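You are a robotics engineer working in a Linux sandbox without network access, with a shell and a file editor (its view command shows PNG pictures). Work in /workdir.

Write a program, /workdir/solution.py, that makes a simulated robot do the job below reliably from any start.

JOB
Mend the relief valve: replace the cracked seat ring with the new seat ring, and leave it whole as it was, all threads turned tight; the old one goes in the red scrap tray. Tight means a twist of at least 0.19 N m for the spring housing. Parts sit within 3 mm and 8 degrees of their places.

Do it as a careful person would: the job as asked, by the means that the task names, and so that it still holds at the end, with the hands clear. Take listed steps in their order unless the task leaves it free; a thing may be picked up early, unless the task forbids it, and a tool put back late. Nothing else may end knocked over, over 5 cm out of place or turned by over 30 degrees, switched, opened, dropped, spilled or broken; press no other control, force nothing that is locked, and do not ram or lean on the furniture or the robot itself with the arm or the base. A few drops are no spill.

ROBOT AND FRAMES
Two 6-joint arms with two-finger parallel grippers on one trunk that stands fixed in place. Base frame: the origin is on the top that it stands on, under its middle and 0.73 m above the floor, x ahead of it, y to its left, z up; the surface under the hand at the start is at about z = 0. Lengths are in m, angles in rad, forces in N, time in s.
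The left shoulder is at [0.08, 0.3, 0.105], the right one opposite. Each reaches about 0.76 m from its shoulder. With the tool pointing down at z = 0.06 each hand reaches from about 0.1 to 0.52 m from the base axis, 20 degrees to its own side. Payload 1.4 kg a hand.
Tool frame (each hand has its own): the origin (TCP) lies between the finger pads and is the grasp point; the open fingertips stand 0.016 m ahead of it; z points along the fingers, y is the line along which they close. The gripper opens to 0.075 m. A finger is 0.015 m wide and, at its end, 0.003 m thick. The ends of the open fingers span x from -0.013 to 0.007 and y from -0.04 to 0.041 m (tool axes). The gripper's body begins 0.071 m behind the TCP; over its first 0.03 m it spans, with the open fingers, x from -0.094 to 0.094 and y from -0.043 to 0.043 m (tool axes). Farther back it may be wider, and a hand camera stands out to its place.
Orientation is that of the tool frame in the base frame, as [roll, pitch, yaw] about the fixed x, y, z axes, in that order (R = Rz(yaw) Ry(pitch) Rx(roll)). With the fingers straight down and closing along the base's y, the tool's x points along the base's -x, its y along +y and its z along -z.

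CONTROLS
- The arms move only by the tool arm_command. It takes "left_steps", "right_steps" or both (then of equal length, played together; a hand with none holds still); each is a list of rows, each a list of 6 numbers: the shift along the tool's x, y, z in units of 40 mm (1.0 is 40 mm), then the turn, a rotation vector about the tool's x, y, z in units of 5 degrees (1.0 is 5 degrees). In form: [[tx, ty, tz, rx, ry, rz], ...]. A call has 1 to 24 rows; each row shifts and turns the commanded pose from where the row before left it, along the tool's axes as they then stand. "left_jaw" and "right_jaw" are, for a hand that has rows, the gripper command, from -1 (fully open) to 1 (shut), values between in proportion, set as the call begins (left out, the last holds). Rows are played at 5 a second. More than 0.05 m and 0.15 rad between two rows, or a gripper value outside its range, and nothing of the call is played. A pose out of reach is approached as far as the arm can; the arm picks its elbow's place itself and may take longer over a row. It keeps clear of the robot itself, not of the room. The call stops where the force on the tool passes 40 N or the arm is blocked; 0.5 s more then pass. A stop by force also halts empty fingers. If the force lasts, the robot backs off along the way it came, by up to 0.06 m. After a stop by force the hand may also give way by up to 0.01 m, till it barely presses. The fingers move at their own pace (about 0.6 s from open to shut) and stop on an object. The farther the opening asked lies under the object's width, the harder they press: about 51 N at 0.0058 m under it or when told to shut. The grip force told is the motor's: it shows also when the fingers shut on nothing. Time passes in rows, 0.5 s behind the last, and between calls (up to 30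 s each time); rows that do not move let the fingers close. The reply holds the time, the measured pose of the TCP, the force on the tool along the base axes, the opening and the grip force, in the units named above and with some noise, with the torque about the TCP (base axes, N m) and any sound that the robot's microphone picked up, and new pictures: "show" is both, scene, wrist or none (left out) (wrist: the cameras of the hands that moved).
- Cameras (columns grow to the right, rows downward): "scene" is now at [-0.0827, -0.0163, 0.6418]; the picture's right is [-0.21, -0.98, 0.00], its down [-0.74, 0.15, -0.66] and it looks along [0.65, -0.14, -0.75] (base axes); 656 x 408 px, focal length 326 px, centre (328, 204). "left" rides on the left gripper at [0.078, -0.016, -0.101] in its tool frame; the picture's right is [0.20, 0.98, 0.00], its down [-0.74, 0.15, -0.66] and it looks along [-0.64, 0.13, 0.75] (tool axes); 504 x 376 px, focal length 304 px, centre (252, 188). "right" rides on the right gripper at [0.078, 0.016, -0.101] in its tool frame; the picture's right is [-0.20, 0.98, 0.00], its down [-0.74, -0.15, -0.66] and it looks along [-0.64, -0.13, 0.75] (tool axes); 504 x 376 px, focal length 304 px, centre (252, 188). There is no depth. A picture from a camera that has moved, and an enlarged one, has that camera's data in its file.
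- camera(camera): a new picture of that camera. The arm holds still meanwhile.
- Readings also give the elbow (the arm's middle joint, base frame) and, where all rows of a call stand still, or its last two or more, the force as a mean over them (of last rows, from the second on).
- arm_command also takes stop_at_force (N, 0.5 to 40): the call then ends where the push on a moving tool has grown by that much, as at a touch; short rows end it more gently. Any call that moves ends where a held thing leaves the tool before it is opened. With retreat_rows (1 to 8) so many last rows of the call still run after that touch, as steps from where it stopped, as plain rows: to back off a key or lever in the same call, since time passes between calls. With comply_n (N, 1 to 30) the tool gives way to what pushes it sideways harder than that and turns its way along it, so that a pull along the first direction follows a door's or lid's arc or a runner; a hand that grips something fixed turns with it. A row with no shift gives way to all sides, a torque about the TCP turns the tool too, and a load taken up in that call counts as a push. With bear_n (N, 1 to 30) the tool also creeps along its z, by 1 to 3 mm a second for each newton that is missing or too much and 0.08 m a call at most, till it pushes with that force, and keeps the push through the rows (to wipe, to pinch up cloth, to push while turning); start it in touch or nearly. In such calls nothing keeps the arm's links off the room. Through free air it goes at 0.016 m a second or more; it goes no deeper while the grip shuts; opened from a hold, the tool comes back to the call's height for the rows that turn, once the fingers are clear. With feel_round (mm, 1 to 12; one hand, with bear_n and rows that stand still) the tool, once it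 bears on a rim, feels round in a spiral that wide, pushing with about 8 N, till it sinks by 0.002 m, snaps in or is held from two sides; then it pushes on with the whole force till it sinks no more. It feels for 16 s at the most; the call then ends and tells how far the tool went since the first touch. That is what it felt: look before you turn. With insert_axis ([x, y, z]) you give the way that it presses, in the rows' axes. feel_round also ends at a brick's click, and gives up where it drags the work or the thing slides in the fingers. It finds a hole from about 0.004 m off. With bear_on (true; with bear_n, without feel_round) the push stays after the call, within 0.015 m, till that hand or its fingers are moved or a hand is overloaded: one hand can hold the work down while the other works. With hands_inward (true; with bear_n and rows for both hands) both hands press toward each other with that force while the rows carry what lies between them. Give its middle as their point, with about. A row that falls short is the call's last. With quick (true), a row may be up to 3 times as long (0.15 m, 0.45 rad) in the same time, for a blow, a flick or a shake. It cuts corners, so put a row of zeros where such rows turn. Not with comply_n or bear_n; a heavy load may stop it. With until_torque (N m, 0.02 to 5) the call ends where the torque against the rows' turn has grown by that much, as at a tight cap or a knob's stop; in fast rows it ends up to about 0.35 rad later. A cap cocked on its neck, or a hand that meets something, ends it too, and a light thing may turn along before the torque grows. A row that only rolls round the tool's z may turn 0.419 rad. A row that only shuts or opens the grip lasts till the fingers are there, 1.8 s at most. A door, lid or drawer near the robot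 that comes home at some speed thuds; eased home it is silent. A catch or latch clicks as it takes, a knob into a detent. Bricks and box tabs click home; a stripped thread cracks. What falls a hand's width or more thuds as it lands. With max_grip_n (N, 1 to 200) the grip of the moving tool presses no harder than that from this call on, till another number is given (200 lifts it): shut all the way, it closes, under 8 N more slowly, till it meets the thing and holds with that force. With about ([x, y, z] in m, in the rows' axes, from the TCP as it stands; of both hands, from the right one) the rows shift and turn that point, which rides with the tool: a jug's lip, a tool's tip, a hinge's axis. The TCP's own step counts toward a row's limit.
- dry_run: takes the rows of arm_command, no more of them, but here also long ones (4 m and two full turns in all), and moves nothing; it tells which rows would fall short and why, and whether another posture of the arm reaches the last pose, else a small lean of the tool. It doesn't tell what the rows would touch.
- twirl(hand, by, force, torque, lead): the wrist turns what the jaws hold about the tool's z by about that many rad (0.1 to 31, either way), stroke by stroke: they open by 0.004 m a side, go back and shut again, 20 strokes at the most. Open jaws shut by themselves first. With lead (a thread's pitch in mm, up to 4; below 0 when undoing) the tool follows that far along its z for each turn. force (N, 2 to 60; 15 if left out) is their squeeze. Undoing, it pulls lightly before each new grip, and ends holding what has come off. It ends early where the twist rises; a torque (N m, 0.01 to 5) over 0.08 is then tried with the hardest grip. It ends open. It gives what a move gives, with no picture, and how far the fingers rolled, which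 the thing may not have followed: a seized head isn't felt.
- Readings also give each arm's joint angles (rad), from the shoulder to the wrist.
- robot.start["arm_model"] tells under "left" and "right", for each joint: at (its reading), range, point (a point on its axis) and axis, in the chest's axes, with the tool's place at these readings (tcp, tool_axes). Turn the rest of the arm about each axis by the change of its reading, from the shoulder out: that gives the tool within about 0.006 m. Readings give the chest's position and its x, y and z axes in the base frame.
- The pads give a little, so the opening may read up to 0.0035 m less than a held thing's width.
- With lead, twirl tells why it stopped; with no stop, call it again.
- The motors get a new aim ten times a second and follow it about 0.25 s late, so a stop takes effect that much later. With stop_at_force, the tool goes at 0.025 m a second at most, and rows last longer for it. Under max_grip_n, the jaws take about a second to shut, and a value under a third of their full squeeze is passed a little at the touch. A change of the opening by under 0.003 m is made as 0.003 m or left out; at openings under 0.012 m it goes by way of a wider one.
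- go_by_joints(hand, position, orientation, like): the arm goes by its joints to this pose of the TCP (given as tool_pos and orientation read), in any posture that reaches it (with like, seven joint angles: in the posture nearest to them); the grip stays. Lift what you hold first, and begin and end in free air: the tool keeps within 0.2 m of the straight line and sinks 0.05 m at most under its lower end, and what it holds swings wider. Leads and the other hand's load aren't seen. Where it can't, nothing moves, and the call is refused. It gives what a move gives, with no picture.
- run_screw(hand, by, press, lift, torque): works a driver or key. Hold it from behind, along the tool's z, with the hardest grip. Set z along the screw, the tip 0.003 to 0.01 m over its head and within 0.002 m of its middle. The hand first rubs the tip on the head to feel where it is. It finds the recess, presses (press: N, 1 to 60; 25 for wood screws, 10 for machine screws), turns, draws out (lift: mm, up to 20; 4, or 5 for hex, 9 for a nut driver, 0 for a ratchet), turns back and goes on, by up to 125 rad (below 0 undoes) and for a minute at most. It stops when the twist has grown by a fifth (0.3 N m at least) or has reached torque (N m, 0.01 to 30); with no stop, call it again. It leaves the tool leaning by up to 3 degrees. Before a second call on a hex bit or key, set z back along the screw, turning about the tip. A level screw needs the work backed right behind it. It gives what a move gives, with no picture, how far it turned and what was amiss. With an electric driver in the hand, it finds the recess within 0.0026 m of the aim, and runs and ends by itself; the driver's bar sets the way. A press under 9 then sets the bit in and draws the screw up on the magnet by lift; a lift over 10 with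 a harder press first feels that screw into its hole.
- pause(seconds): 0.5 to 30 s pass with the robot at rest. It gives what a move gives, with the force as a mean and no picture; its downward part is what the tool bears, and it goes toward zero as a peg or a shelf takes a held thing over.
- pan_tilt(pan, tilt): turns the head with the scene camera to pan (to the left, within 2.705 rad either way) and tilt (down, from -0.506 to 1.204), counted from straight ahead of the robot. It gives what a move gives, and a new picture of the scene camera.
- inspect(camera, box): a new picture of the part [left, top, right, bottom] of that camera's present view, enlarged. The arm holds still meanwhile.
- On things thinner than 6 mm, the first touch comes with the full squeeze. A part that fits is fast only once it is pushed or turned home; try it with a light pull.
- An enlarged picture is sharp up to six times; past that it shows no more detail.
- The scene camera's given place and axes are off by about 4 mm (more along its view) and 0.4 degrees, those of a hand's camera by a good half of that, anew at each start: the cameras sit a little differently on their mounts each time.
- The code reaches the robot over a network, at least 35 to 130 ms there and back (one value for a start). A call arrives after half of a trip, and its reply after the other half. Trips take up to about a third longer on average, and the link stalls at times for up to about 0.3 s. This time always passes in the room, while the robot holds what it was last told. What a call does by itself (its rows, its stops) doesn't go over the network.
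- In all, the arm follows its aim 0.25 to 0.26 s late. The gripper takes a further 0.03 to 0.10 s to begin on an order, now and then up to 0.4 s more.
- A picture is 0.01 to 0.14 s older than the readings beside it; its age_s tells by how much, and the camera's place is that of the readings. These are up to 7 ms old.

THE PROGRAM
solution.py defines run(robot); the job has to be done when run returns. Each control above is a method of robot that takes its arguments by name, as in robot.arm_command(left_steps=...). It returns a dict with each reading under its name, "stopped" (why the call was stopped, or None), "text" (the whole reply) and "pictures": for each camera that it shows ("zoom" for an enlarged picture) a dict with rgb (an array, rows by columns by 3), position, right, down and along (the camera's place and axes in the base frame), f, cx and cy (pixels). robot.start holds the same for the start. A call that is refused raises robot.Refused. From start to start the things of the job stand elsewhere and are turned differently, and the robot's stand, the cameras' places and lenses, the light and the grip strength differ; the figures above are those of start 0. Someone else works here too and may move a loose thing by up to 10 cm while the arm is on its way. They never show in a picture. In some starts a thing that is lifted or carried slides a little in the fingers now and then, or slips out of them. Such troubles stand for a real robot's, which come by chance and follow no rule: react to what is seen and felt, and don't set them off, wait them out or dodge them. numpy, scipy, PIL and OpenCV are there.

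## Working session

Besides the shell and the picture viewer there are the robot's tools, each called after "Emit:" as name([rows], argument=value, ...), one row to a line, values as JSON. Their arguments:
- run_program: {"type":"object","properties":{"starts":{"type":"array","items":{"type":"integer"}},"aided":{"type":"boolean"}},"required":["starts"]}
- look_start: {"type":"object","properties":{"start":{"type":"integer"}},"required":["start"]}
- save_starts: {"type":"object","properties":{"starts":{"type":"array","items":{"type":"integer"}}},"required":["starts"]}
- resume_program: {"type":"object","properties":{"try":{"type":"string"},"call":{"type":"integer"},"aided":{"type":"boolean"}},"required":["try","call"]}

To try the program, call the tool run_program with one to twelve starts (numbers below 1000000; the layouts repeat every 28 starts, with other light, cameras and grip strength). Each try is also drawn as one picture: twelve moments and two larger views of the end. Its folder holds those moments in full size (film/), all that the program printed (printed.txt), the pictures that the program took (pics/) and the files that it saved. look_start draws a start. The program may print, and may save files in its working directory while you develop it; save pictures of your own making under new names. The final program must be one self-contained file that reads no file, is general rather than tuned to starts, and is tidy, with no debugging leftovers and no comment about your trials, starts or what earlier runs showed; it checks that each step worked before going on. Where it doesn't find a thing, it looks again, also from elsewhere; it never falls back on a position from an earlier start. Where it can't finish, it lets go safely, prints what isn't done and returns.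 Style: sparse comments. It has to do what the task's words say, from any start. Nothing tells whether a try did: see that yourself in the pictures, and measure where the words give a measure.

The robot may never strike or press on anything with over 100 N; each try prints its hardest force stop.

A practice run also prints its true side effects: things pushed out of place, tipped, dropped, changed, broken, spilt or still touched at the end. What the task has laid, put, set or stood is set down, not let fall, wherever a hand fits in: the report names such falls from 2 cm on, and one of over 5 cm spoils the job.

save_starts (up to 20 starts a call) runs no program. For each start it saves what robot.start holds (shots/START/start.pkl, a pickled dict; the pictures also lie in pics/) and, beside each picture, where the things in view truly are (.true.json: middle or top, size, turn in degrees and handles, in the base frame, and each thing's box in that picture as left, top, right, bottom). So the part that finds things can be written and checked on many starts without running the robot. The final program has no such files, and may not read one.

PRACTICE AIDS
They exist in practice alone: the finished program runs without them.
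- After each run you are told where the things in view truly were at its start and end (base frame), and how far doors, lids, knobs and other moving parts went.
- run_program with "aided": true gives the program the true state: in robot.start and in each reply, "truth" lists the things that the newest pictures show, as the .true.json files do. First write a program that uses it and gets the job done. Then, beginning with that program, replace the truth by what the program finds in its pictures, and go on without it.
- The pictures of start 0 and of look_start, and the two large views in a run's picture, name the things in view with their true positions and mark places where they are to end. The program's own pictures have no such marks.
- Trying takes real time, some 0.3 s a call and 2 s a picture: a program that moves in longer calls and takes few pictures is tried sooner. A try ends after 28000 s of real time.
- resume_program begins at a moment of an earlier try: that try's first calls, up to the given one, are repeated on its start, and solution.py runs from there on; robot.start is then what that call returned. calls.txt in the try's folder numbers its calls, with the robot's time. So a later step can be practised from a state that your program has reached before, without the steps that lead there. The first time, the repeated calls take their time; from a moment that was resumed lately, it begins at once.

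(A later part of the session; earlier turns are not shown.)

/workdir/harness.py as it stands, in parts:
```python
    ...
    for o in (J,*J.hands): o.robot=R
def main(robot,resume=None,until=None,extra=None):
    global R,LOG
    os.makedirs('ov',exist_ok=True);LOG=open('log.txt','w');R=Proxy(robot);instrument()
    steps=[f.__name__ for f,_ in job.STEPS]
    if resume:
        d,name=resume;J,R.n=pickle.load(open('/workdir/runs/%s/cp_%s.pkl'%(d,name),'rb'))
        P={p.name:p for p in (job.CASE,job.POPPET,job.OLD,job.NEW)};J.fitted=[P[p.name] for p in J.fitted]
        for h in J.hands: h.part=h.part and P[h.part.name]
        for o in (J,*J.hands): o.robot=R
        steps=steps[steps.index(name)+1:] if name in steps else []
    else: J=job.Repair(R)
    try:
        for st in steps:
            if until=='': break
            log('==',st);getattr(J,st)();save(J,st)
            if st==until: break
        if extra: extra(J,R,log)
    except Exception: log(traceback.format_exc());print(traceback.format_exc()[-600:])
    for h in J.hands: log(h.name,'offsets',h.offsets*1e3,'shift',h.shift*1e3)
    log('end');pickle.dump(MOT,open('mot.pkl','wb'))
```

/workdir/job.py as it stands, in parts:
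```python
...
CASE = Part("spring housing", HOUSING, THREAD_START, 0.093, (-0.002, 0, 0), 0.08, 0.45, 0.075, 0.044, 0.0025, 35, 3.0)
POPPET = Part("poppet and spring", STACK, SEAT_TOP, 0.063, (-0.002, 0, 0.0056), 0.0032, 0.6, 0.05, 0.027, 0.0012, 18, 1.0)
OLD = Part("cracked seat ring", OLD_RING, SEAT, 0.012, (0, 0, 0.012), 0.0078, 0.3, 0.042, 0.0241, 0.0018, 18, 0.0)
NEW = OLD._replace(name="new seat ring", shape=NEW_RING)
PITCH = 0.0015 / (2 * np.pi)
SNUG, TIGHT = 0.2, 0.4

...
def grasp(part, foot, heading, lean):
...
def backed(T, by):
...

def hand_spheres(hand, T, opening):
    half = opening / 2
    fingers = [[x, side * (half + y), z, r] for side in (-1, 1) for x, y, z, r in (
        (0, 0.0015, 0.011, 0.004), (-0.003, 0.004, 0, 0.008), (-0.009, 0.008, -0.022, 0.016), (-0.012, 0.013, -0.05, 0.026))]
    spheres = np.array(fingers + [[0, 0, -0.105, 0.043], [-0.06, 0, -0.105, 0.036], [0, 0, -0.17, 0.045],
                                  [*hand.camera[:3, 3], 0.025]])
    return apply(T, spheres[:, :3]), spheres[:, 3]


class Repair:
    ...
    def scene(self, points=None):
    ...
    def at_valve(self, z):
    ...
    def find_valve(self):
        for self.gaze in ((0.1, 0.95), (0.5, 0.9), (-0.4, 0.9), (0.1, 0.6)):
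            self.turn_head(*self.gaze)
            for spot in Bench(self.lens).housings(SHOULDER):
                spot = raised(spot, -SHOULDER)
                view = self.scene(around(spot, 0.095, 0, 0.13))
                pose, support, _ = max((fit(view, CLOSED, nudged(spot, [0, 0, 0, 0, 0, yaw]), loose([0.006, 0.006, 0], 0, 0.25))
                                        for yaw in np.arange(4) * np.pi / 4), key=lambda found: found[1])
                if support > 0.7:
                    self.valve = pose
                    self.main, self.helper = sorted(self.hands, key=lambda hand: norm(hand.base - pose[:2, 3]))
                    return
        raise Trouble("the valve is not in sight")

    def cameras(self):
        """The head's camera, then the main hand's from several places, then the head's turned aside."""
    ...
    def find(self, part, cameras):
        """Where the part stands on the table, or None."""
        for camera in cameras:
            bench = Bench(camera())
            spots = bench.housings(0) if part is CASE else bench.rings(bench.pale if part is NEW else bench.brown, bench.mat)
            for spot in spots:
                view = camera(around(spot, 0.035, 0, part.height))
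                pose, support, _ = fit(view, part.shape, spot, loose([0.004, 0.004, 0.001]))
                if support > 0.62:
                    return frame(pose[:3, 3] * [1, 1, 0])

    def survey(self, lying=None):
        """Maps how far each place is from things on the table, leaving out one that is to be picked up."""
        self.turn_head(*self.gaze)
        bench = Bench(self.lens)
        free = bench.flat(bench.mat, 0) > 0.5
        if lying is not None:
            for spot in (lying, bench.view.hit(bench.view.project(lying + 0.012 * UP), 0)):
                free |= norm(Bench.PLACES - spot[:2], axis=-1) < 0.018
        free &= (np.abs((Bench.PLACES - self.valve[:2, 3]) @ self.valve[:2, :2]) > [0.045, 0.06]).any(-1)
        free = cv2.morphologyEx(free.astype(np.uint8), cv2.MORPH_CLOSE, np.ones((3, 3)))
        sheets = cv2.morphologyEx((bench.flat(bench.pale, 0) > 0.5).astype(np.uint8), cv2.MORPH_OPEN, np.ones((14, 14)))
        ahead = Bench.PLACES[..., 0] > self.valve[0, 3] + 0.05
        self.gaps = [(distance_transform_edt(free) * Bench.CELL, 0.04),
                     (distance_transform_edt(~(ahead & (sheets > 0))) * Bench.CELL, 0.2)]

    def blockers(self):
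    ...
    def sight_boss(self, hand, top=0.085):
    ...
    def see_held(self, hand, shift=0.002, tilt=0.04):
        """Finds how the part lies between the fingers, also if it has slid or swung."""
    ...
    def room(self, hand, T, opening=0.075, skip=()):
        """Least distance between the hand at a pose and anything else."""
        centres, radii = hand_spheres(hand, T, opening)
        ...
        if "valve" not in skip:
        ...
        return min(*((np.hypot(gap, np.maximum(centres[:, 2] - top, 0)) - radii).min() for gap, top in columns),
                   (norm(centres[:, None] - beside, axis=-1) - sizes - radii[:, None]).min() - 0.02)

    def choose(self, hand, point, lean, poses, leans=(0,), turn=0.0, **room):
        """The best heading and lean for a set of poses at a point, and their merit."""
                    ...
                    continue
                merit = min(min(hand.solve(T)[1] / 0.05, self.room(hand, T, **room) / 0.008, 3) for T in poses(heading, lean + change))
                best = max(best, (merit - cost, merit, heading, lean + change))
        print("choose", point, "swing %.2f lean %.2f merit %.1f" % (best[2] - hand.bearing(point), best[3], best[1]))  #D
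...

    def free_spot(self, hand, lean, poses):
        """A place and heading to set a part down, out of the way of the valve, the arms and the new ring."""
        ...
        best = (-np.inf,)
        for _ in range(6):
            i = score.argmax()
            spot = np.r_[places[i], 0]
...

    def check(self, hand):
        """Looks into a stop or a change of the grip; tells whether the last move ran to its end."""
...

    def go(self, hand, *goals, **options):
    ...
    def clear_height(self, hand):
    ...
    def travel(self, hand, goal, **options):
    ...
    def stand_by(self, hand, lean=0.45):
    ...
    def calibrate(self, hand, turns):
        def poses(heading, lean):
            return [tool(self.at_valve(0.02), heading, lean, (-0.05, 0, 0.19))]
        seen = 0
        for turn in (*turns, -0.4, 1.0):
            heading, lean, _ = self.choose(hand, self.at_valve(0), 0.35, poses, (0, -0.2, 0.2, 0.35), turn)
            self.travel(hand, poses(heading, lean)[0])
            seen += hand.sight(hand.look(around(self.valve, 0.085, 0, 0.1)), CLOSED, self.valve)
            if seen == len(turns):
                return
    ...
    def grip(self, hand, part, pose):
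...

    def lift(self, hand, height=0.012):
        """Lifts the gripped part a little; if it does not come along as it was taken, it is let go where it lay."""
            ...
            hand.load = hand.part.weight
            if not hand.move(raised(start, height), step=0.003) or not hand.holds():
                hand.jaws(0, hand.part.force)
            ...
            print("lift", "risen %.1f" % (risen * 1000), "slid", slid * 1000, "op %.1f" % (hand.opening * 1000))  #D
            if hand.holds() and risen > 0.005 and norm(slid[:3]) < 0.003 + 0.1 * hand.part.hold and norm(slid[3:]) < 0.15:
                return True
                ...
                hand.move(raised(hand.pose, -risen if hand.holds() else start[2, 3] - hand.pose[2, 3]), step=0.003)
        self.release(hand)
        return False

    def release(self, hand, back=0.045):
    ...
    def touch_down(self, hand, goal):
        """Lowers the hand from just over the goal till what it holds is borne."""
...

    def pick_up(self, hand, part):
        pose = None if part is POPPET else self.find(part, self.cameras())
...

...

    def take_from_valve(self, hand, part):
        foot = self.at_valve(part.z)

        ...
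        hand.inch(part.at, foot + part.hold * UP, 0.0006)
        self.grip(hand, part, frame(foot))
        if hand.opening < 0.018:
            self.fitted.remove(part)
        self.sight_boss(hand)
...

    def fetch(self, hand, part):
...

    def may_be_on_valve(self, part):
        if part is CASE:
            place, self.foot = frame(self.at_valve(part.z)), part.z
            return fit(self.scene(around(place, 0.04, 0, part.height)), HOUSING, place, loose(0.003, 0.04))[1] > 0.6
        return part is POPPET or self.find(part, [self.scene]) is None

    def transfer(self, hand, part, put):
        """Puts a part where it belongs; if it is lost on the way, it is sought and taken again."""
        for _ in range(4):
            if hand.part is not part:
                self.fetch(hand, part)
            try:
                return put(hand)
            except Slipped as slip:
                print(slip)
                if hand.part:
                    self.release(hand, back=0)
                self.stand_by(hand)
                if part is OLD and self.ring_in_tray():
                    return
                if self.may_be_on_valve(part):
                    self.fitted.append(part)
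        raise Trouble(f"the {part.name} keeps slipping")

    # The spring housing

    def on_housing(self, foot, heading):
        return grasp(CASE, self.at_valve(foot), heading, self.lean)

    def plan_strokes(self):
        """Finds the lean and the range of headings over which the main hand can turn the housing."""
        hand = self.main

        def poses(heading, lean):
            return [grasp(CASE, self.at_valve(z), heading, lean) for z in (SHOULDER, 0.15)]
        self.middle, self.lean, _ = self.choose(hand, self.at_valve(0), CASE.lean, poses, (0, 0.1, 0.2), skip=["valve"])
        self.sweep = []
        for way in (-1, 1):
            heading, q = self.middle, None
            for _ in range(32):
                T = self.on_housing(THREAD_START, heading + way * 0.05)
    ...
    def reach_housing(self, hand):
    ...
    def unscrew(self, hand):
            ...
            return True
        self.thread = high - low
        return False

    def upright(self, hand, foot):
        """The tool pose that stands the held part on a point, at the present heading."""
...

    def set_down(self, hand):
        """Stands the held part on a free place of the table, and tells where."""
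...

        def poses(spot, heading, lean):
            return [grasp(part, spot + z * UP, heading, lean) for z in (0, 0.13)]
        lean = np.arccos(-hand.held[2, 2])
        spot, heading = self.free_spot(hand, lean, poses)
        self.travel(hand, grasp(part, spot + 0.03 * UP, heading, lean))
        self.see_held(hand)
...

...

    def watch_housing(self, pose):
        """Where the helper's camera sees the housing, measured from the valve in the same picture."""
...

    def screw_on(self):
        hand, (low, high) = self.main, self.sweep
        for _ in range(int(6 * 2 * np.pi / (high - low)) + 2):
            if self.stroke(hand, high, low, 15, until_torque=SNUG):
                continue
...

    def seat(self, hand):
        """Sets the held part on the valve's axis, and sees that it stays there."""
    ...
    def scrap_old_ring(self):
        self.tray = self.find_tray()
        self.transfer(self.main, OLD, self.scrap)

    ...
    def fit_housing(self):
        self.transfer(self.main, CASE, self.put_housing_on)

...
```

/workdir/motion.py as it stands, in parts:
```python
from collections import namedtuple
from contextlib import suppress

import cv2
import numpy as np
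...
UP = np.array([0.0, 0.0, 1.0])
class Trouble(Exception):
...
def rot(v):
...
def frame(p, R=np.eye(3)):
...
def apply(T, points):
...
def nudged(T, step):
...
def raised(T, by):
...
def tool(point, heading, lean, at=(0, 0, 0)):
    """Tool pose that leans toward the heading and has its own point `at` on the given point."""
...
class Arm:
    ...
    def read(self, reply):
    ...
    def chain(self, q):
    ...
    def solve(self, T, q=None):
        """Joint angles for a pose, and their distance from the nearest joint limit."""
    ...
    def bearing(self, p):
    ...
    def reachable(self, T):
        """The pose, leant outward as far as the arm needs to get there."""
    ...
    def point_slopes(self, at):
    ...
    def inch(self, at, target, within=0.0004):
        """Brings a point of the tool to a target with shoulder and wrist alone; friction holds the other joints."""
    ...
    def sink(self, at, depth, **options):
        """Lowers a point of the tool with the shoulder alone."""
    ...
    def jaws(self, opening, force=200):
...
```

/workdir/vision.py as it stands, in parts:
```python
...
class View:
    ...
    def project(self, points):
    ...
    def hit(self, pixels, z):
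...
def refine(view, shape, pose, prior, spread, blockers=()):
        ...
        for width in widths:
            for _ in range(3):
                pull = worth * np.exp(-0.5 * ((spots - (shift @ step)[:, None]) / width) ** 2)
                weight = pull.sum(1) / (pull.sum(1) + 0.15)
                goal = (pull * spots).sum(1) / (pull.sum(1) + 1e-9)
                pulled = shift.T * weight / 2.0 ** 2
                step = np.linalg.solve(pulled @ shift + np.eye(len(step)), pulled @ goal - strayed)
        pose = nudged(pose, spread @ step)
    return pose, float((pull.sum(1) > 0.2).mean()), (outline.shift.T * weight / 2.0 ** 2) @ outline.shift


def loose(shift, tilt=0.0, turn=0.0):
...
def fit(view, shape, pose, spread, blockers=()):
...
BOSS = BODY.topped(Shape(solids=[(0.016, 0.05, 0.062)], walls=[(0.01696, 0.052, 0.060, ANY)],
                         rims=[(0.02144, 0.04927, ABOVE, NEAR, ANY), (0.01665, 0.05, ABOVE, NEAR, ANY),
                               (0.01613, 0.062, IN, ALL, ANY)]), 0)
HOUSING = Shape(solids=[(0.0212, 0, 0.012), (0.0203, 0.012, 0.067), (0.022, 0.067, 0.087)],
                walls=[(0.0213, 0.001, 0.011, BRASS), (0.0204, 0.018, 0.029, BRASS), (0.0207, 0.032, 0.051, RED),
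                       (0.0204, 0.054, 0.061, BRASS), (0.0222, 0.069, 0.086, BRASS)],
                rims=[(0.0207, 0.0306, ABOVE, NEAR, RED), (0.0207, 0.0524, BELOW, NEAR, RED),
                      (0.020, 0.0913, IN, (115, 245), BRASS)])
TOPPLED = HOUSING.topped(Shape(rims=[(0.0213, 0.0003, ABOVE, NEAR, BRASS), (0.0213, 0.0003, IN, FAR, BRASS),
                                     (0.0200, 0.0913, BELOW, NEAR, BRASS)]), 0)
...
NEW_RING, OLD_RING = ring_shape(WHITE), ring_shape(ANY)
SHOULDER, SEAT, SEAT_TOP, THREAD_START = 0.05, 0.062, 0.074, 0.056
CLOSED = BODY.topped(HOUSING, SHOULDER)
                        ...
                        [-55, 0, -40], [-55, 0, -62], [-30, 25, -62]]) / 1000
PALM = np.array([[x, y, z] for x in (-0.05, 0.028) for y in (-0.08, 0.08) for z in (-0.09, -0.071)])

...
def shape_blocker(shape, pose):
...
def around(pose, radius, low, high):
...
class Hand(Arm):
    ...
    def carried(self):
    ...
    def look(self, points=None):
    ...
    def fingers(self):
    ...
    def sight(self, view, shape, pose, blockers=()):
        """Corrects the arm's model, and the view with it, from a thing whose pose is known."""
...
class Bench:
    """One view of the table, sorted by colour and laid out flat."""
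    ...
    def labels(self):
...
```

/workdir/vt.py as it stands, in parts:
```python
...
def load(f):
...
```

```bash
cd /workdir && cp job.py old/job_v2.py && cp vision.py old/vision_v2.py && cp motion.py old/motion_v2.py && python - <<'EOF'
import re
s=open('vision.py').read()
s=s.replace("for x in (-0.05, 0.028) for y","for x in (-0.05, 0.018) for y")
open('vision.py','w').write(s)
s=open('motion.py').read()
s=s.replace("from contextlib import suppress\n","from contextlib import suppress\nfrom itertools import product\n")
open('motion.py','w').write(s)

s=open('job.py').read()
def rep(a,b,n=1):
    global s
    assert s.count(a)>=1,a
    if n==1: assert s.count(a)==1,(s.count(a),a)
    s=s.replace(a,b)
def between(a,b,new):
    global s
    i=s.index(a);j=s.index(b,i);s=s[:i]+new+s[j:]
rep("(-0.002, 0, 0.0056), 0.0032, 0.6","(-0.002, 0, 0.0056), 0.0042, 0.6")
rep('''NEW = OLD._replace(name="new seat ring", shape=NEW_RING)
''','''NEW = OLD._replace(name="new seat ring", shape=NEW_RING)
FALLEN = CASE._replace(shape=TOPPLED, hold=0.074, force=50)
''')
rep('''def hand_spheres(''','''def tipped(middle, yaw, rise=0.0, gap=0.0):
    """Pose of the housing with its label over a place, and its axis rising from the table by an angle."""
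    R = rot(yaw * UP) @ rot([0, np.pi / 2 - rise, 0])
    return frame([*(middle[:2] - LABEL * R[:2, 2]), gap + 0.0218 * np.cos(rise)], R)


def best_fit(view, shape, poses, spread):
    return max((fit(view, shape, pose, spread)[:2] for pose in poses), key=lambda found: found[1])


def hand_spheres(''')
rep("PITCH = 0.0015 / (2 * np.pi)","LABEL, PITCH = 0.0415, 0.0015 / (2 * np.pi)")
rep('''                pose, support, _ = max((fit(view, CLOSED, nudged(spot, [0, 0, 0, 0, 0, yaw]), loose([0.006, 0.006, 0], 0, 0.25))
                                        for yaw in np.arange(4) * np.pi / 4), key=lambda found: found[1])
''','''                guesses = [spot @ frame([0, 0, 0], rot(yaw * UP)) for yaw in np.arange(4) * np.pi / 4]
                pose, support = best_fit(view, CLOSED, guesses, loose([0.006, 0.006, 0], 0, 0.25))
''')
rep('''        """Where the part stands on the table, or None."""''','''        """Where the part stands or lies on the table, or None."""''')
rep('''                    return frame(pose[:3, 3] * [1, 1, 0])

    def survey(self, lying=None):''','''                    return frame(pose[:3, 3] * [1, 1, 0])
            for spot in bench.labels() if part is CASE else ():
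                guesses = [tipped(spot[:3, 3], yaw) for yaw in np.arange(12) * np.pi / 6]
                pose, support = best_fit(camera(around(spot, 0.07, 0, 0.045)), TOPPLED, guesses, loose([0.007, 0.007, 0.001], 0, 0.2))
                if support > 0.68:
                    return pose

    def survey(self, part=None, pose=None):''')
rep('''        if lying is not None:
            for spot in (lying, bench.view.hit(bench.view.project(lying + 0.012 * UP), 0)):
                free |= norm(Bench.PLACES - spot[:2], axis=-1) < 0.018
''','''        if part:
            cells, behind = np.pad(Bench.PLACES.reshape(-1, 2), ((0, 0), (0, 1))), shape_blocker(part.shape, pose)
            covered = behind(cells, bench.view.eye) | behind(cells, pose[:3, 3] + UP)
            free |= distance_transform_edt(~covered.reshape(free.shape)) * Bench.CELL < 0.008
''')
rep('''                   (norm(centres[:, None] - beside, axis=-1) - sizes - radii[:, None]).min() - 0.02)
''','''                   (norm(centres[:, None] - beside, axis=-1) - sizes - radii[:, None]).min() - 0.02,
                   (centres[8:, 2] - radii[8:]).min())

    def merit(self, hand, poses, **room):
        """How far a run of poses keeps from joint limits and obstacles: 1 will do, 3 is ample."""
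        merit, q = 3, None
        for T in poses:
            q, margin = hand.solve(T, q)
            merit = min(merit, margin / 0.05, self.room(hand, T, **room) / 0.008)
            if margin < 0:
                break
        return merit
''')
rep('''                merit = min(min(hand.solve(T)[1] / 0.05, self.room(hand, T, **room) / 0.008, 3) for T in poses(heading, lean + change))
''','''                merit = self.merit(hand, poses(heading, lean + change), **room)
''')
between("    def free_spot(self","    def check(self",'''    def free_places(self, hand, near):
        """Places to set a part down, out of the way of the valve, the arms and the new ring, with their scores."""
        places = Bench.PLACES[::5, ::5].reshape(-1, 2)
        gap = np.minimum(self.gaps[0][0][::5, ::5].ravel(), 0.07)
        centre = self.valve[:2, 3]
        keep_off = [(centre + 0.13 * (other.base - centre) / norm(other.base - centre), 0.085) for other in self.hands]
        for at, distance in keep_off + [(centre, 0.14)] + ([] if self.ring is None else [(self.ring[:2, 3], 0.12)]):
            gap = np.minimum(gap, norm(places - at, axis=1) - distance + 0.07)
        reach = norm(places - hand.base, axis=1)
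        score = gap - 0.1 * norm(places - near[:2], axis=1) - np.abs(reach - np.clip(reach, 0.27, 0.42))
        for _ in range(6):
            i = score.argmax()
            yield np.r_[places[i], 0], score[i]
            score = np.where(norm(places - places[i], axis=1) < 0.04, -np.inf, score)

''')
rep('''        def poses(spot, heading, lean):
            return [grasp(part, spot + z * UP, heading, lean) for z in (0, 0.13)]
        lean = np.arccos(-hand.held[2, 2])
        spot, heading = self.free_spot(hand, lean, poses)
''','''        def poses(heading, lean):
            return [grasp(part, spot + z * UP, heading, lean) for z in (0, 0.13)]
        lean, options = np.arccos(-hand.held[2, 2]), []
        for spot, score in self.free_places(hand, self.at_valve(0)):
            heading, _, merit = self.choose(hand, spot, lean, poses)
            options.append((score + 0.015 * merit, spot, heading))
        _, spot, heading = max(options, key=lambda option: option[0])
''')
rep("def lift(self, hand, height=0.012):","def lift(self, hand):")
rep("raised(start, height), step=0.003)","raised(start, 0.014), step=0.003)")
rep("risen > 0.005 and","risen > 0.004 and")
between("    def pick_up(self","    def take_from_valve",'''    def close_in(self, hand, part, pose, goal):
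        """Takes a part off the table, steering by the hand's camera; tells whether it came up."""
        self.travel(hand, backed(goal, 0.07), jaw=part.opening)
        for stage, doubt in enumerate((0.004, 0.002, 0.0015)):
            view = hand.look(around(pose, 0.025 + 3 * doubt, 0, part.height))
            spread = loose([doubt, doubt, 0.0015], 0, 15 * doubt * (part is FALLEN))
            seen, support, _ = fit(view, part.shape, pose, spread, [*hand.fingers(), shape_blocker(BOSS, self.valve), *self.blockers()])
            if support < (0.38 if stage else 0.5):
                self.go(hand, backed(hand.pose, 0.02 * stage))
                return False
            pose, goal = seen, seen @ inv(pose) @ goal
            if stage < 2:
                self.go(hand, backed(goal, 0.028 * (1 - stage)), step=0.01)
        hand.inch(part.at, apply(goal, part.at), 0.0006 + 0.01 * part.hold)
        self.grip(hand, part, pose)
        return self.lift(hand)

    def pick_up(self, hand, part):
        pose = None if part is POPPET else self.find(part, self.cameras())
        if pose is None:
            raise Trouble(f"the {part.name} is lost")
        self.stand_by(hand)
        self.survey(part, pose)
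        if pose[2, 2] < 0.5:
            self.stand_up(pose)
            return False
        if part is CASE:
            self.parked = pose

        def poses(heading, lean):
            T = grasp(part, pose[:3, 3], heading, lean)
            return [T, backed(T, 0.028), backed(T, 0.07), raised(T, 0.05 + part.hold)]
        lean, leans = (self.lean, (0,)) if part is CASE else (part.lean, (0, 0.15, -0.15, 0.3))
        heading, lean, _ = self.choose(hand, pose[:3, 3], lean, poses, leans, opening=part.opening, skip=[part.name])
        return self.close_in(hand, part, pose, poses(heading, lean)[0])

''')
rep('''        self.grip(hand, part, frame(foot))
        if hand.opening < 0.018:
''','''        for _ in range(3):
            self.grip(hand, part, frame(foot))
            if hand.opening < part.width + part.play:
                break
            self.release(hand, back=0)
            hand.sink(part.at, -0.0018)
        else:
            return False
        if hand.opening < 0.018:
''')
rep("        for _ in range(6):\n            if part not in self.fitted:","        for _ in range(8):\n            if part not in self.fitted:")
between("    def may_be_on_valve","    # The spring housing",'''    def may_be_on_valve(self, part):
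        if part is not CASE:
            return part is POPPET or self.find(part, [self.scene]) is None
        guesses = [frame(self.at_valve(z)) for z in (THREAD_START, 0.068, 0.082)]
        seen, support = best_fit(self.scene(around(self.valve, 0.05, 0.03, 0.19)), HOUSING, guesses, loose([0.002, 0.002, 0.004], 0.04))
        self.foot = seen[2, 3] if seen[2, 3] > THREAD_START + 0.003 else THREAD_START
        return support > 0.6

    def transfer(self, hand, part, put, arrived=lambda: False):
        """Puts a part where it belongs; if it is lost on the way, it is sought and taken again."""
        for _ in range(6):
            if hand.part is not part:
                self.fetch(hand, part)
            try:
                return put(hand)
            except Slipped as slip:
                print(slip)
            if hand.part:
                self.release(hand, back=0)
            for arm in (hand, self.helper) if part is CASE else (hand,):
                self.stand_by(arm)
            if self.may_be_on_valve(part):
                self.fitted.append(part)
            if arrived():
                return
        raise Trouble(f"the {part.name} keeps slipping")

    def let_down(self, hand, foot, gap, within, observe):
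        """Centres the held part over a point of the valve's axis, and lowers it till its foot is there."""
        for attempt in range(5):
            if attempt or abs(hand.carried[2, 3] - foot[2] - gap) > 0.004:
                self.go(hand, self.upright(hand, foot + gap * UP), step=0.006)
            for _ in range(4):
                observe(hand)
                at = hand.held[:3, 3]
                slope = hand.point_slopes(at)[:, 1]
                target = foot + gap * slope / slope[2]
                print("miss", (hand.carried[:3, 3] - target) * 1000)  #D
                if norm((hand.carried[:3, 3] - target)[:2]) < within:
                    break
                hand.inch(at, target, 0.6 * within)
                self.check(hand)
            hand.sink(at, hand.carried[2, 3] - foot[2] + 0.005)
            self.check(hand)
            observe(hand)
            print("down", (hand.carried[:3, 3] - foot) * 1000)  #D
            if hand.carried[2, 3] - foot[2] < 0.002:
                return
        raise Trouble(f"the {hand.part.name} does not go into its place")

''')
rep('''        self.thread = high - low
        return False
''','''        self.thread = high - low if self.foot <= THREAD_START else 0.0
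        return False
''')
between("    def watch_housing","    def screw_on",'''    def plan_righting(self, pose):
        """The hand, grip and way that stand the fallen housing up, or else turn it so that they can."""
        middle, yaw = apply(pose, LABEL * UP), np.arctan2(pose[1, 2], pose[0, 2])
        best = (-np.inf,)
        for hand, side, slant in product(self.hands, (1, -1), (0.68, 0.5, 0.25, -0.1, -0.45)):
            goal = tool(apply(pose, FALLEN.hold * UP), yaw + np.pi * (side > 0), side * slant, FALLEN.at)
            start = self.merit(hand, [goal, backed(goal, 0.035), backed(goal, 0.07)])
            spot = next(self.free_places(hand, middle))[0]
            for rise, turn in product((np.pi / 2, 0) if slant > 0.4 else (0,), np.arange(-5, 7) * np.pi / 6):
                cost = 0.1 * abs(turn) + (0 if rise else 3 + np.cos(yaw + turn - hand.bearing(spot)))
                if start - cost > best[0]:
                    way = [tipped(middle + s * (spot - middle), yaw + s * turn, s * rise, 0.04) for s in np.linspace(0, 1, 9)]
                    way.append(tipped(spot, yaw + turn, rise))
                    ends = np.vstack([apply(place, [[0, 0, 0], [0, 0, CASE.height]]) for place in way[2:]])
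                    merit = min(start, (norm(ends[:, :2] - self.valve[:2, 3], axis=1).min() - 0.045) / 0.008,
                                self.merit(hand, [place @ inv(way[0]) @ raised(goal, 0.04) for place in way]))
                    best = max(best, (merit - cost - 5 * (merit < 0.2), hand, goal, way), key=lambda plan: plan[0])
        print("righting", best[0], best[1].name, "lean", best[2][:3, 2], "to", best[3][-1][:3, 2:].T)  #D
        if best[0] < -4.5:
            raise Trouble("the spring housing lies where no hand can take it")
        return best[1:]

    def stand_up(self, pose):
        self.parked = None
        hand, goal, way = self.plan_righting(pose)
        with suppress(Slipped):
            if self.close_in(hand, FALLEN, pose, goal):
                for place in (*way[:-1], raised(way[-1], 0.008)):
                    self.see_held(hand)
                    self.go(hand, self.laid(hand, place), step=0.01)
                self.see_held(hand)
                self.touch_down(hand, self.laid(hand, way[-1]))
        if hand.part:
            self.release(hand)
        self.stand_by(hand)

    def watch_housing(self, hand):
        """Finds the held housing with the helper's camera, measured from the valve in the same picture."""
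        watcher, pose = self.helper, hand.carried
        view = watcher.look(np.vstack([around(self.valve, 0.06, 0, 0.06), around(pose, 0.03, 0, 0.07)]))
        watcher.sight(view, BOSS, self.valve, self.blockers())
        for spread in (loose([0.002, 0.002, 0.004], 0.015), loose(0.006, 0.06)):
            seen, support, _ = fit(view, HOUSING, pose, spread, hand.fingers() + watcher.fingers())
            print("housing at", (seen[:3, 3] - self.at_valve(0)) * 1000, seen[:2, 2] * 1000)  #D
            if support > 0.65:
                hand.held = inv(hand.pose) @ seen
                return

    def put_housing_on(self, hand):
        watcher = self.helper

        def poses(heading, lean):
            return [tool(self.at_valve(0.08), heading, lean, (-0.1, 0, 0.11))]
        self.go(hand, hand.reachable(raised(hand.pose, self.clear_height(hand) - hand.pose[2, 3])))
        self.see_held(hand)
        above = self.on_housing(0.16, self.middle)
        self.go(hand, hand.reachable(raised(above, max(0.16 - apply(above, hand.held[:3, 3])[2], 0))))
        self.see_held(hand)
        heading, lean, _ = self.choose(watcher, self.at_valve(0), 0.4, poses, (0, 0.15, -0.15))
        self.travel(watcher, poses(heading, lean)[0], jaw=0.075)
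        self.watch_housing(hand)
        for foot, gap, within in ((0.124, 0.016, 0.0018), (0.076, 0.017, 0.0012), (THREAD_START + 0.001, 0.013, 0.0009)):
            self.let_down(hand, self.at_valve(foot), gap, within, self.watch_housing)
        self.release(hand, back=0)
        self.fitted.append(CASE)
        self.foot = THREAD_START
        self.stand_by(watcher)

''')
rep('''        hand, (low, high) = self.main, self.sweep
        for _ in range(int(6''','''        hand, (low, high) = self.main, self.sweep
        self.reach_housing(hand)
        for _ in range(int(6''')
between("    def upright(self","    def set_down",'''    def laid(self, hand, place):
        """The tool pose that brings the held part's foot and axis to those of a place, with the least roll."""
        axes = hand.carried[:3, :3]
        swing = Rotation.align_vectors([place[:3, 2]], [axes[:, 2]])[0].as_matrix()
        return frame(place[:3, 3], swing @ axes) @ inv(hand.held)

    def upright(self, hand, foot):
        return self.laid(hand, frame(foot))

''')
between("    def seat(self","        self.release(hand)\n        view = hand.look(around(self.valve, 0.05, 0.01, part.z",'''    def watch_seat(self, hand):
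        self.sight_boss(hand)
        self.see_held(hand, 0.001, 0.02)

    def seat(self, hand):
        """Sets the held part on the valve's axis, and sees that it stays there."""
        part = hand.part
        foot, lean = self.at_valve(min(part.z, self.valve_top)), np.arccos(-hand.held[2, 2])

        def poses(heading, lean):
            return [grasp(part, foot + z * UP, heading, lean) for z in (0.03, 0.005)]
        heading, lean, _ = self.choose(hand, foot, lean, poses, opening=0.05, skip=["valve"])
        self.travel(hand, poses(heading, lean)[0])
        self.see_held(hand)
        self.sight_boss(hand)
        self.let_down(hand, foot, 0.0085, 0.0008, self.watch_seat)
''')
rep("self.transfer(self.main, OLD, self.scrap)","self.transfer(self.main, OLD, self.scrap, self.ring_in_tray)")
rep("self.transfer(self.main, CASE, self.put_housing_on)","self.transfer(self.main, CASE, self.put_housing_on, lambda: CASE in self.fitted and self.foot == THREAD_START)")
open('job.py','w').write(s)
EOF
python -c "
import scipy,job;print(scipy.__version__)
from job import *
print(Rotation.align_vectors([[0,0,1.]],[[0.1,0,1.]])[0].as_rotvec())"
```

```text
1.16.1
[ 0.         -0.09966865  0.        ]
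```

```bash
cd /workdir && cat > ed.py <<'EOF'
class Ed:
    def __init__(s,f='job.py'): s.f=f;s.s=open(f).read()
    def rep(s,a,b):
        assert s.s.count(a)==1,(s.s.count(a),a)
        s.s=s.s.replace(a,b)
    def between(s,a,b,new):
        i=s.s.index(a);j=s.s.index(b,i);s.s=s.s[:i]+new+s.s[j:]
    def __enter__(s): return s
    def __exit__(s,t,*a):
        if t is None: open(s.f,'w').write(s.s)
EOF
python - <<'EOF'
from ed import Ed
with Ed() as e:
    e.rep('''        swing = Rotation.align_vectors([place[:3, 2]], [axes[:, 2]])[0].as_matrix()
        return frame(place[:3, 3], swing @ axes) @ inv(hand.held)
''','''        return frame(place[:3, 3], rot(np.cross(axes[:, 2], place[:3, 2])) @ axes) @ inv(hand.held)
''')
    e.rep('''                for place in (*way[:-1], raised(way[-1], 0.008)):
                    self.see_held(hand)
                    self.go(hand, self.laid(hand, place), step=0.01)
                self.see_held(hand)
''','''                for T in way[:-1] @ inv(hand.held):
                    self.go(hand, T, step=0.012)
                    self.see_held(hand)
                for gap in (0.02, 0.008):
                    self.go(hand, self.laid(hand, raised(way[-1], gap)), step=0.008)
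                    self.see_held(hand)
''')
with Ed('harness.py') as e:
    e.rep("def main(robot,resume=None,until=None,extra=None):","def main(robot,resume=None,until=None,extra=None,resync=False):")
    e.rep("        steps=steps[steps.index(name)+1:] if name in steps else []\n","""        steps=steps[steps.index(name)+1:] if name in steps else []
        if resync:
            for h in J.hands: h.read(robot.start);h.aim=h.chain(h.q)[0] if h.name in resync else h.aim
""")
EOF
cat > build.py <<'EOF'
import re,sys
out=[]
for f in ('motion.py','vision.py','job.py'):
    s=open(f).read()
    s=re.sub(r'^from (motion|vision) import \*\n+','',s,flags=re.M)
    s=''.join(l for l in s.splitlines(True) if not l.rstrip().endswith('#D'))
    out.append(s.strip('\n'))
open(sys.argv[1] if len(sys.argv)>1 else 'final.py','w').write('\n\n\n'.join(out)+'\n')
EOF
python build.py && python -c "import final" && python -m pyflakes final.py 2>&1 | head; 
cat > t_plan.py <<'EOF'
import pickle,numpy as np,time
import job
from job import *
from vd import *
job.print=lambda *a:None
J,_=pickle.load(open('runs/034_start2/cp_fit_poppet.pkl','rb'));J.parked=None
J.gaps[0]=(np.full_like(J.gaps[0][0],0.1),0.04)
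rng=np.random.default_rng(0)
print(J.valve[:3,3])
for k in range(24):
    while 1:
        c=J.valve[:3,3]+[*rng.uniform([-0.2,-0.25],[0.1,0.15]),0]
        if norm(c-J.valve[:3,3])>0.1: break
    yaw=rng.uniform(-np.pi,np.pi);t=time.time()
    try:
        h,g,way=J.plan_righting(tipped(c,yaw))
        m=J.merit(h,[p@inv(tipped(c,yaw))@g for p in way])
        print(c*100,'yaw %.1f'%yaw,h.name,'gz',g[:3,2],'end',way[-1][:3,2],way[-1][:2,3]*100,'m %.1f'%m,'%.1fs'%(time.time()-t))
    except Trouble as e: print(c*100,'yaw %.1f'%yaw,e,'%.1fs'%(time.time()-t))
EOF
python t_plan.py
```

```text
python3.13: No module named pyflakes
[ 0.33 -0.02  0.  ]
[ 32.31 -16.58   0.  ] yaw -2.9 right gz [ 0.46  0.12 -0.88] end [0. 0. 1.] [ 32. -17.] m 3.0 1.5s
[13.7   5.16  0.  ] yaw 2.6 right gz [-0.37  0.23 -0.9 ] end [-1.    0.02  0.  ] [18.15  4.9 ] m 3.0 0.9s
[29.51 10.03  0.  ] yaw 2.0 left gz [ 0.25 -0.58 -0.78] end [0. 0. 1.] [32. 13.] m 3.0 0.3s
[13.29  6.93  0.  ] yaw -2.9 left gz [-0.43 -0.09 -0.9 ] end [-0.98 -0.21  0.  ] [18.06  4.87] m 2.6 0.8s
[ 35.1  -20.34   0.  ] yaw 2.3 right gz [ 0.31 -0.36 -0.88] end [0. 0. 1.] [ 35. -20.] m 3.0 0.6s
[ 29.45 -15.38   0.  ] yaw -0.5 right gz [ 0.38 -0.2  -0.9 ] end [ 0.04 -1.    0.  ] [ 30.84 -12.85] m 3.0 0.7s
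[ 14.06 -22.4    0.  ] yaw 1.1 left gz [-0.3  -0.55 -0.78] end [-0.02  1.    0.  ] [ 14.1  -15.15] m 3.0 0.4s
[24.72 12.52  0.  ] yaw 3.0 left gz [ 0.62 -0.08 -0.78] end [0. 0. 1.] [29. 15.] m 3.0 0.4s
[17.26  1.49  0.  ] yaw 0.2 left gz [ 0.1   0.02 -1.  ] end [-0.16  0.99  0.  ] [15.66 -0.1 ] m 3.0 0.3s
[22.51 -7.94  0.  ] yaw 2.4 right gz [ 0.37 -0.31 -0.88] end [0. 0. 1.] [12. -2.] m 3.0 0.6s
[ 41.23 -13.06   0.  ] yaw 0.4 right gz [ 0.39  0.19 -0.9 ] end [-0.43  0.9   0.  ] [ 42.8  -17.74] m 2.1 2.0s
[22.86 -3.6   0.  ] yaw -1.0 right gz [ 0.23 -0.37 -0.9 ] end [ 0.52 -0.85  0.  ] [10.82  4.53] m 1.3 1.8s
[24.95  8.24  0.  ] yaw -1.7 left gz [-0.06 -0.43 -0.9 ] end [-0.62 -0.79  0.  ] [31.57 18.26] m 3.0 0.7s
[ 31.9  -24.01   0.  ] yaw 2.1 right gz [ 0.31 -0.55 -0.78] end [0. 0. 1.] [ 33. -24.] m 3.0 0.6s
[ 36.82 -17.79   0.  ] yaw 2.4 right gz [-0.07  0.07 -1.  ] end [-0.96 -0.27  0.  ] [ 41.   -16.89] m 3.0 0.7s
[ 14.96 -13.92   0.  ] yaw -2.2 left gz [-0.26 -0.35 -0.9 ] end [0.91 0.41 0.  ] [ 10.21 -12.69] m 3.0 0.7s
[ 20.13 -25.29   0.  ] yaw -0.6 right gz [-0.4   0.27 -0.88] end [0. 0. 1.] [ 32. -22.] m 3.0 0.9s
[ 19.16 -23.74   0.  ] yaw 0.5 right gz [-0.22 -0.12 -0.97] end [-0.86  0.52  0.  ] [ 34.55 -21.14] m 3.0 1.7s
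[22.17 -0.49  0.  ] yaw -1.9 right gz [ 0.08  0.24 -0.97] end [-0.31 -0.95  0.  ] [17.29  8.94] m 3.0 0.8s
[ 41.47 -12.76   0.  ] yaw -2.5 right gz [ 0.38  0.3  -0.88] end [-0.79 -0.62  0.  ] [ 44.27 -11.45] m 3.0 1.3s
[32.08  9.72  0.  ] yaw -0.4 right gz [ 0.4  -0.16 -0.9 ] end [ 0.93 -0.37  0.  ] [12.14 11.52] m 3.0 0.7s
[43.06 10.59  0.  ] yaw -0.3 left gz [ 0.42 -0.11 -0.9 ] end [0.25 0.97 0.  ] [41.97  6.98] m 0.8 1.1s
[34.54  9.91  0.  ] yaw -2.4 left gz [-0.33 -0.29 -0.9 ] end [-0.75 -0.66  0.  ] [38.11 14.74] m 3.0 0.6s
[35.08  9.73  0.  ] yaw 2.9 left gz [ 0.62 -0.13 -0.78] end [0. 0. 1.] [35. 12.] m 2.6 0.6s
```

```bash
cd /workdir && cat > t_plan2.py <<'EOF'
import pickle,numpy as np,time
import job
from job import *
from vd import *
J,_=pickle.load(open('runs/034_start2/cp_fit_poppet.pkl','rb'));J.parked=None
J.gaps[0]=(np.full_like(J.gaps[0][0],0.1),0.04);J.valve=frame([0.33,0.4,0])
hand=J.hands[1]
for r in (0.2,0.26,0.32,0.4,0.48):
  c=np.r_[hand.base+r*np.array([np.cos(0.4),np.sin(0.4)]),0]
  for side,slant in ((1,0.75),(1,0.68),(1,0.5),(-1,0.68),(1,0.0),(-1,0.0)):
    a=[];b=[]
    for rel in np.radians(np.arange(-180,180,20)):
        yaw=hand.bearing(c)+rel;pose=tipped(c,yaw)
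        goal = tool(apply(pose, FALLEN.hold * UP), yaw + np.pi * (side > 0), side * slant, FALLEN.at)
        a.append(J.merit(hand,[goal,backed(goal,0.07),raised(goal,0.04)]))
        G=inv(pose)@goal
        b.append(J.merit(hand,[tipped(c,yaw,np.pi/2,g)@G for g in (0,0.04)]))
    f=lambda v:''.join('.' if x<0.2 else '%d'%x for x in v)
    print(r,'%2d %.2f'%(side,slant),'lying',f(a),'standing',f(b))
EOF
python t_plan2.py
```

```text
0.2  1 0.75 lying ...1...........0.. standing .....231...132....
0.2  1 0.68 lying ...2...........2.. standing .....231...131....
0.2  1 0.50 lying ..022.........120. standing .....031...130....
0.2 -1 0.68 lying ...230.......032.. standing ......31...13.....
0.2  1 0.00 lying ..23330......33331 standing ..................
0.2 -1 0.00 lying ...3333333333333.. standing ..................
0.26  1 0.75 lying ..11...........11. standing .....331...033....
0.26  1 0.68 lying ..221..........22. standing .....331...033....
0.26  1 0.50 lying ..333.........3331 standing .....131...031....
0.26 -1 0.68 lying ..333.........333. standing .....233202331....
0.26  1 0.00 lying 3333330......33333 standing ..................
0.26 -1 0.00 lying ...3333333333333.. standing ..................
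0.32  1 0.75 lying 01111.........0111 standing .....33.....33....
0.32  1 0.68 lying 12222.........2222 standing .....33.....33....
0.32  1 0.50 lying 33333.........3333 standing .....23.....32....
0.32 -1 0.68 lying ...33.........331. standing .....233333332....
0.32  1 0.00 lying 3333330......33333 standing ..................
0.32 -1 0.00 lying ...3333333333333.. standing ..................
0.4  1 0.75 lying 1111..........1111 standing .....33.....0.....
0.4  1 0.68 lying 2221..........1222 standing .....23.....0.....
0.4  1 0.50 lying 3330..........3333 standing .....13.....0.....
0.4 -1 0.68 lying ...1..........23.. standing .....23333320.....
0.4  1 0.00 lying 2220.........12222 standing ..................
0.4 -1 0.00 lying ...0.........132.. standing ..................
0.48  1 0.75 lying 1...............11 standing ..................
0.48  1 0.68 lying 0...............12 standing ..................
0.48  1 0.50 lying .................. standing ..................
0.48 -1 0.68 lying .................. standing ..................
0.48  1 0.00 lying .................. standing ..................
0.48 -1 0.00 lying .................. standing ..................
```

```bash
cd /workdir && python - <<'EOF'
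from ed import Ed
with Ed() as e:
    e.between("    def plan_righting","    def stand_up",'''    def plan_righting(self, pose):
        """The hand, grip and way that stand the fallen housing up, or else turn it so that a second go can."""
        middle, yaw = apply(pose, LABEL * UP), np.arctan2(pose[1, 2], pose[0, 2])
        best = (-5.5, None)
        for slant, hand, side in product((0.68, 0.5, 0.25, 0.0, -0.35), self.hands, (1, -1)):
            goal = tool(apply(pose, FALLEN.hold * UP), yaw + np.pi * (side > 0), side * slant, FALLEN.at)
            start = min(self.merit(hand, [goal, backed(goal, 0.035), backed(goal, 0.07)]), 2)
            for (spot, score), rise, turn in product(self.free_places(hand, middle), (np.pi / 2, 0)[slant < 0.4:], np.arange(-8, 9) / 3):
                outward = np.arccos(np.cos(yaw + turn - hand.bearing(spot)))
                cost = 0.1 * abs(turn) + 40 * (0.07 - score) + (0 if rise else 2.5 + abs(outward - 2.3))
                if start < 0.2 or start - cost <= best[0]:
                    continue
                way = [tipped(middle + s * (spot - middle), yaw + s * turn, s * rise, 0.04) for s in np.linspace(0, 1, 9)]
                way.append(tipped(spot, yaw + turn, rise))
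                ends = np.vstack([apply(place, [[0, 0, 0], [0, 0, CASE.height]]) for place in way[2:]])
                merit = min(start, (norm(ends[:, :2] - self.valve[:2, 3], axis=1).min() - 0.045) / 0.008,
                            self.merit(hand, way[::-1] @ inv(way[0]) @ raised(goal, 0.04)))
                if merit > 0.2 and merit - cost > best[0]:
                    best = (merit - cost, hand, goal, way)
        if best[1] is None:
            raise Trouble("the spring housing lies where no hand can take it")
        print("righting", best[0], best[1].name, "lean", best[2][:3, 2], "to", best[3][-1][:3, 2:].T)  #D
        return best[1:]

''')
    e.rep("            if margin < 0:\n                break\n        return merit","            if merit < -1:\n                break\n        return merit")
EOF
cat > t_plan.py <<'EOF'
import pickle,numpy as np,time
import job
from job import *
from vd import *
job.print=lambda *a:None
J,_=pickle.load(open('runs/034_start2/cp_fit_poppet.pkl','rb'));J.parked=None
J.gaps[0]=(np.full_like(J.gaps[0][0],0.1),0.04)
rng=np.random.default_rng(0)
print(J.valve[:3,3])
for k in range(30):
    while 1:
        c=J.valve[:3,3]+[*rng.uniform([-0.2,-0.25],[0.1,0.15]),0]
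        if norm(c-J.valve[:3,3])>0.1: break
    yaw=rng.uniform(-np.pi,np.pi);pose=tipped(c,yaw);out=''
    for n in range(4):
        t=time.time()
        try: h,g,way=J.plan_righting(pose)
        except Trouble as e: out+=' FAIL';break
        m=J.merit(h,[p@inv(pose)@g for p in way]);pose=way[-1]
        out+=' | %s %s m %.1f %.0fs'%(h.name,apply(pose,LABEL*UP)[:2]*100,m,time.time()-t)
        if pose[2,2]>0.5: break
    print((c[:2]*100).round(),'yaw %.1f'%yaw,out)
EOF
python t_plan.py
```

```text
[ 0.33 -0.02  0.  ]
[ 32. -17.] yaw -2.9  | right [ 32. -17.] m 2.9 0s
[14.  5.] yaw 2.6  | left [14.  4.] m 2.2 0s | left [14.  4.] m 2.2 0s | left [14.  4.] m 2.2 0s | left [14.  4.] m 2.2 0s
[30. 10.] yaw 2.0  | left [32. 13.] m 3.0 0s
[13.  7.] yaw -2.9  | left [14.  4.] m 1.8 0s | right [14.  8.] m 2.2 0s | left [14.  4.] m 1.8 0s | right [14.  8.] m 2.2 0s
[ 35. -20.] yaw 2.3  | right [ 35. -20.] m 2.8 1s
[ 29. -15.] yaw -0.5  | right [ 31. -17.] m 2.0 0s | right [ 31. -17.] m 3.0 0s
[ 14. -22.] yaw 1.1  | right [ 31. -19.] m 0.7 1s
[25. 13.] yaw 3.0  | left [29. 15.] m 3.0 0s
[17.  1.] yaw 0.2  | left [15.  4.] m 0.7 0s
[23. -8.] yaw 2.4  | right [12. -2.] m 3.0 0s
[ 41. -13.] yaw 0.4  | right [ 41. -14.] m 1.5 0s FAIL
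[23. -4.] yaw -1.0  | right [16.  5.] m 1.0 1s | right [16.  5.] m 0.5 2s
[25.  8.] yaw -1.7  | left [29. 15.] m 2.3 0s | left [29. 15.] m 2.9 0s
[ 32. -24.] yaw 2.1  | right [ 33. -24.] m 3.0 1s
[ 37. -18.] yaw 2.4  | right [ 34. -21.] m 1.7 1s
[ 15. -14.] yaw -2.2  | left [ 14. -11.] m 2.8 0s | left [ 14. -11.] m 0.7 0s
[ 20. -25.] yaw -0.6  | right [ 32. -22.] m 3.0 0s
[ 19. -24.] yaw 0.5  | right [ 32. -23.] m 3.0 0s | right [ 32. -23.] m 3.0 1s
[22. -0.] yaw -1.9  | right [13.  1.] m 0.8 1s
[ 41. -13.] yaw -2.5  | right [ 38. -17.] m 2.2 1s
[32. 10.] yaw -0.4  | left [33. 12.] m 1.9 0s | left [33. 12.] m 3.0 0s
[43. 11.] yaw -0.3  FAIL
[35. 10.] yaw -2.4  | left [35. 12.] m 3.0 0s | left [35. 12.] m 3.0 0s
[35. 10.] yaw 2.9  | left [35. 12.] m 2.5 0s
[14.  7.] yaw 3.0  | right [14.  7.] m 2.5 1s | left [14.  4.] m 1.8 0s | right [14.  8.] m 2.2 0s | left [14.  4.] m 1.8 0s
[ 42. -21.] yaw 3.0  | right [ 38. -22.] m 2.7 1s
[40.  6.] yaw -0.1  | left [42.  9.] m 2.0 0s | left [42.  9.] m 2.6 0s | left [42.  9.] m 2.6 0s | left [42.  9.] m 2.6 0s
[20.  5.] yaw 2.7  | left [16.  5.] m 1.6 1s
[21. -6.] yaw -0.4  | right [12. -2.] m 2.6 0s | right [12. -2.] m 2.9 1s | right [12. -2.] m 2.9 1s | right [12. -2.] m 2.9 1s
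[ 41. -26.] yaw 1.5  | right [ 41. -26.] m 2.0 0s | right [ 41. -26.] m 2.3 1s
```

```bash
cd /workdir && python - <<'EOF'
from ed import Ed
with Ed('motion.py') as e: e.rep("from itertools import product","from itertools import islice, product")
with Ed() as e:
    e.between("    def plan_righting","    def stand_up",'''    def tipping_ways(self, pose, rise, least):
        """Hands, grips and ways that take the fallen housing to a free place and raise its axis by an angle."""
        middle, yaw = apply(pose, LABEL * UP), np.arctan2(pose[1, 2], pose[0, 2])
        options = []
        for slant, hand, side in product((0.68, 0.5) if rise else (0.5, 0.25, 0, -0.35, 0.68), self.hands, (1, -1)):
            goal = tool(apply(pose, FALLEN.hold * UP), yaw + np.pi * (side > 0), side * slant, FALLEN.at)
            if self.merit(hand, [goal, backed(goal, 0.035), backed(goal, 0.07)]) > least:
                for (spot, score), turn in product(self.free_places(hand, middle), np.arange(-8, 9) / 3):
                    askew = abs(np.arccos(np.cos(yaw + turn - hand.bearing(spot))) - 2.3) + 4 * abs(norm(spot[:2] - hand.base) - 0.33)
                    options.append((0.1 * abs(turn) - 40 * score + (0 if rise else askew), hand, goal, spot, turn))
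        for _, hand, goal, spot, turn in sorted(options, key=lambda option: option[0]):
            way = [tipped(middle + s * (spot - middle), yaw + s * turn, s * rise, 0.04) for s in np.linspace(0, 1, 9)]
            way.append(tipped(spot, yaw + turn, rise))
            ends = np.vstack([apply(place, [[0, 0, 0], [0, 0, CASE.height]]) for place in way[2:]])
            if (norm(ends[:, :2] - self.valve[:2, 3], axis=1).min() > 0.05
                    and self.merit(hand, way[::-1] @ inv(way[0]) @ raised(goal, 0.04)) > least):
                yield hand, goal, way

    def plan_righting(self, pose):
        """A way to stand the housing up, or else to lay it so that there is one."""
        for least, rise in product((1.2, 0.3, -0.6), (np.pi / 2, 0)):
            for hand, goal, way in islice(self.tipping_ways(pose, rise, least), 0, 24, 4):
                if rise or any(self.tipping_ways(way[-1], np.pi / 2, 1.2)):
                    print("righting", least, hand.name, "lean", goal[:3, 2], "to", way[-1][:3, 2:].T)  #D
                    return hand, goal, way
        raise Trouble("the spring housing lies where no hand can take it")

''')
EOF
python t_plan.py
```

```text
[ 0.33 -0.02  0.  ]
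[ 32. -17.] yaw -2.9  | right [ 32. -17.] m 2.9 0s
[14.  5.] yaw 2.6  | left [14.  4.] m 1.9 2s | left [14.  4.] m 1.5 0s
[30. 10.] yaw 2.0  | left [32. 13.] m 3.0 0s
[13.  7.] yaw -2.9  FAIL
[ 35. -20.] yaw 2.3  | right [ 35. -20.] m 2.8 0s
[ 29. -15.] yaw -0.5  | right [ 31. -17.] m 2.0 0s | right [ 31. -17.] m 3.0 0s
[ 14. -22.] yaw 1.1  | right [ 31. -19.] m 0.7 8s
[25. 13.] yaw 3.0  | left [29. 15.] m 3.0 0s
[17.  1.] yaw 0.2  | left [15.  4.] m 3.0 3s | left [15.  4.] m 1.7 0s
[23. -8.] yaw 2.4  | right [12. -2.] m 3.0 0s
[ 41. -13.] yaw 0.4  | right [ 34. -17.] m 1.5 0s | right [ 34. -17.] m 1.9 0s
[23. -4.] yaw -1.0  | right [15.  9.] m 1.0 3s | left [16.  5.] m 3.0 0s
[25.  8.] yaw -1.7  | right [15.  4.] m -0.3 11s
[ 32. -24.] yaw 2.1  | right [ 33. -24.] m 3.0 0s
[ 37. -18.] yaw 2.4  | right [ 33. -17.] m 1.4 0s
[ 15. -14.] yaw -2.2  | right [ 31. -17.] m 1.9 2s | right [ 31. -17.] m 3.0 0s
[ 20. -25.] yaw -0.6  | right [ 32. -22.] m 3.0 0s | right [ 32. -22.] m 3.0 0s
[ 19. -24.] yaw 0.5  | right [ 36. -24.] m 2.5 0s | right [ 36. -24.] m 3.0 0s
[22. -0.] yaw -1.9  | right [16.  5.] m 0.5 8s
[ 41. -13.] yaw -2.5  | right [ 38. -17.] m 2.2 1s
[32. 10.] yaw -0.4  | left [33. 12.] m 1.9 0s | left [33. 12.] m 1.6 0s
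[43. 11.] yaw -0.3  | left [39. 12.] m -0.6 0s | left [39. 12.] m 1.7 0s
[35. 10.] yaw -2.4  | left [35. 12.] m 3.0 0s | left [35. 12.] m 1.4 0s
[35. 10.] yaw 2.9  | left [35. 12.] m 2.5 0s
[14.  7.] yaw 3.0  FAIL
[ 42. -21.] yaw 3.0  | right [ 42. -25.] m 1.3 1s
[40.  6.] yaw -0.1  | left [38. 15.] m 1.6 0s | left [38. 15.] m 3.0 0s
[20.  5.] yaw 2.7  | left [16.  5.] m 1.6 0s
[21. -6.] yaw -0.4  | right [ 31. -17.] m 1.7 4s | right [ 31. -17.] m 1.8 0s
[ 41. -26.] yaw 1.5  | right [ 41. -26.] m 1.8 0s | right [ 41. -26.] m 2.3 0s
```

```bash
cd /workdir && python - <<'EOF'
from ed import Ed
with Ed() as e:
    e.rep("product(self.free_places(hand, middle), np","product(self.free_places(hand, middle if rise else self.at_valve(0)), np")
EOF
python t_plan.py | grep -c FAIL
cat > solution.py <<'EOF'
import sys; sys.path.insert(0,'/workdir')
import harness
def extra(J,R,log):
    J.main.jaws(0.075);J.stand_by(J.main)
    J.fit_housing();J.screw_on()
def run(robot): harness.main(robot,resume=('034_start2','fit_poppet'),until='',extra=extra,resync=('right',))
EOF
```

```text
0
```

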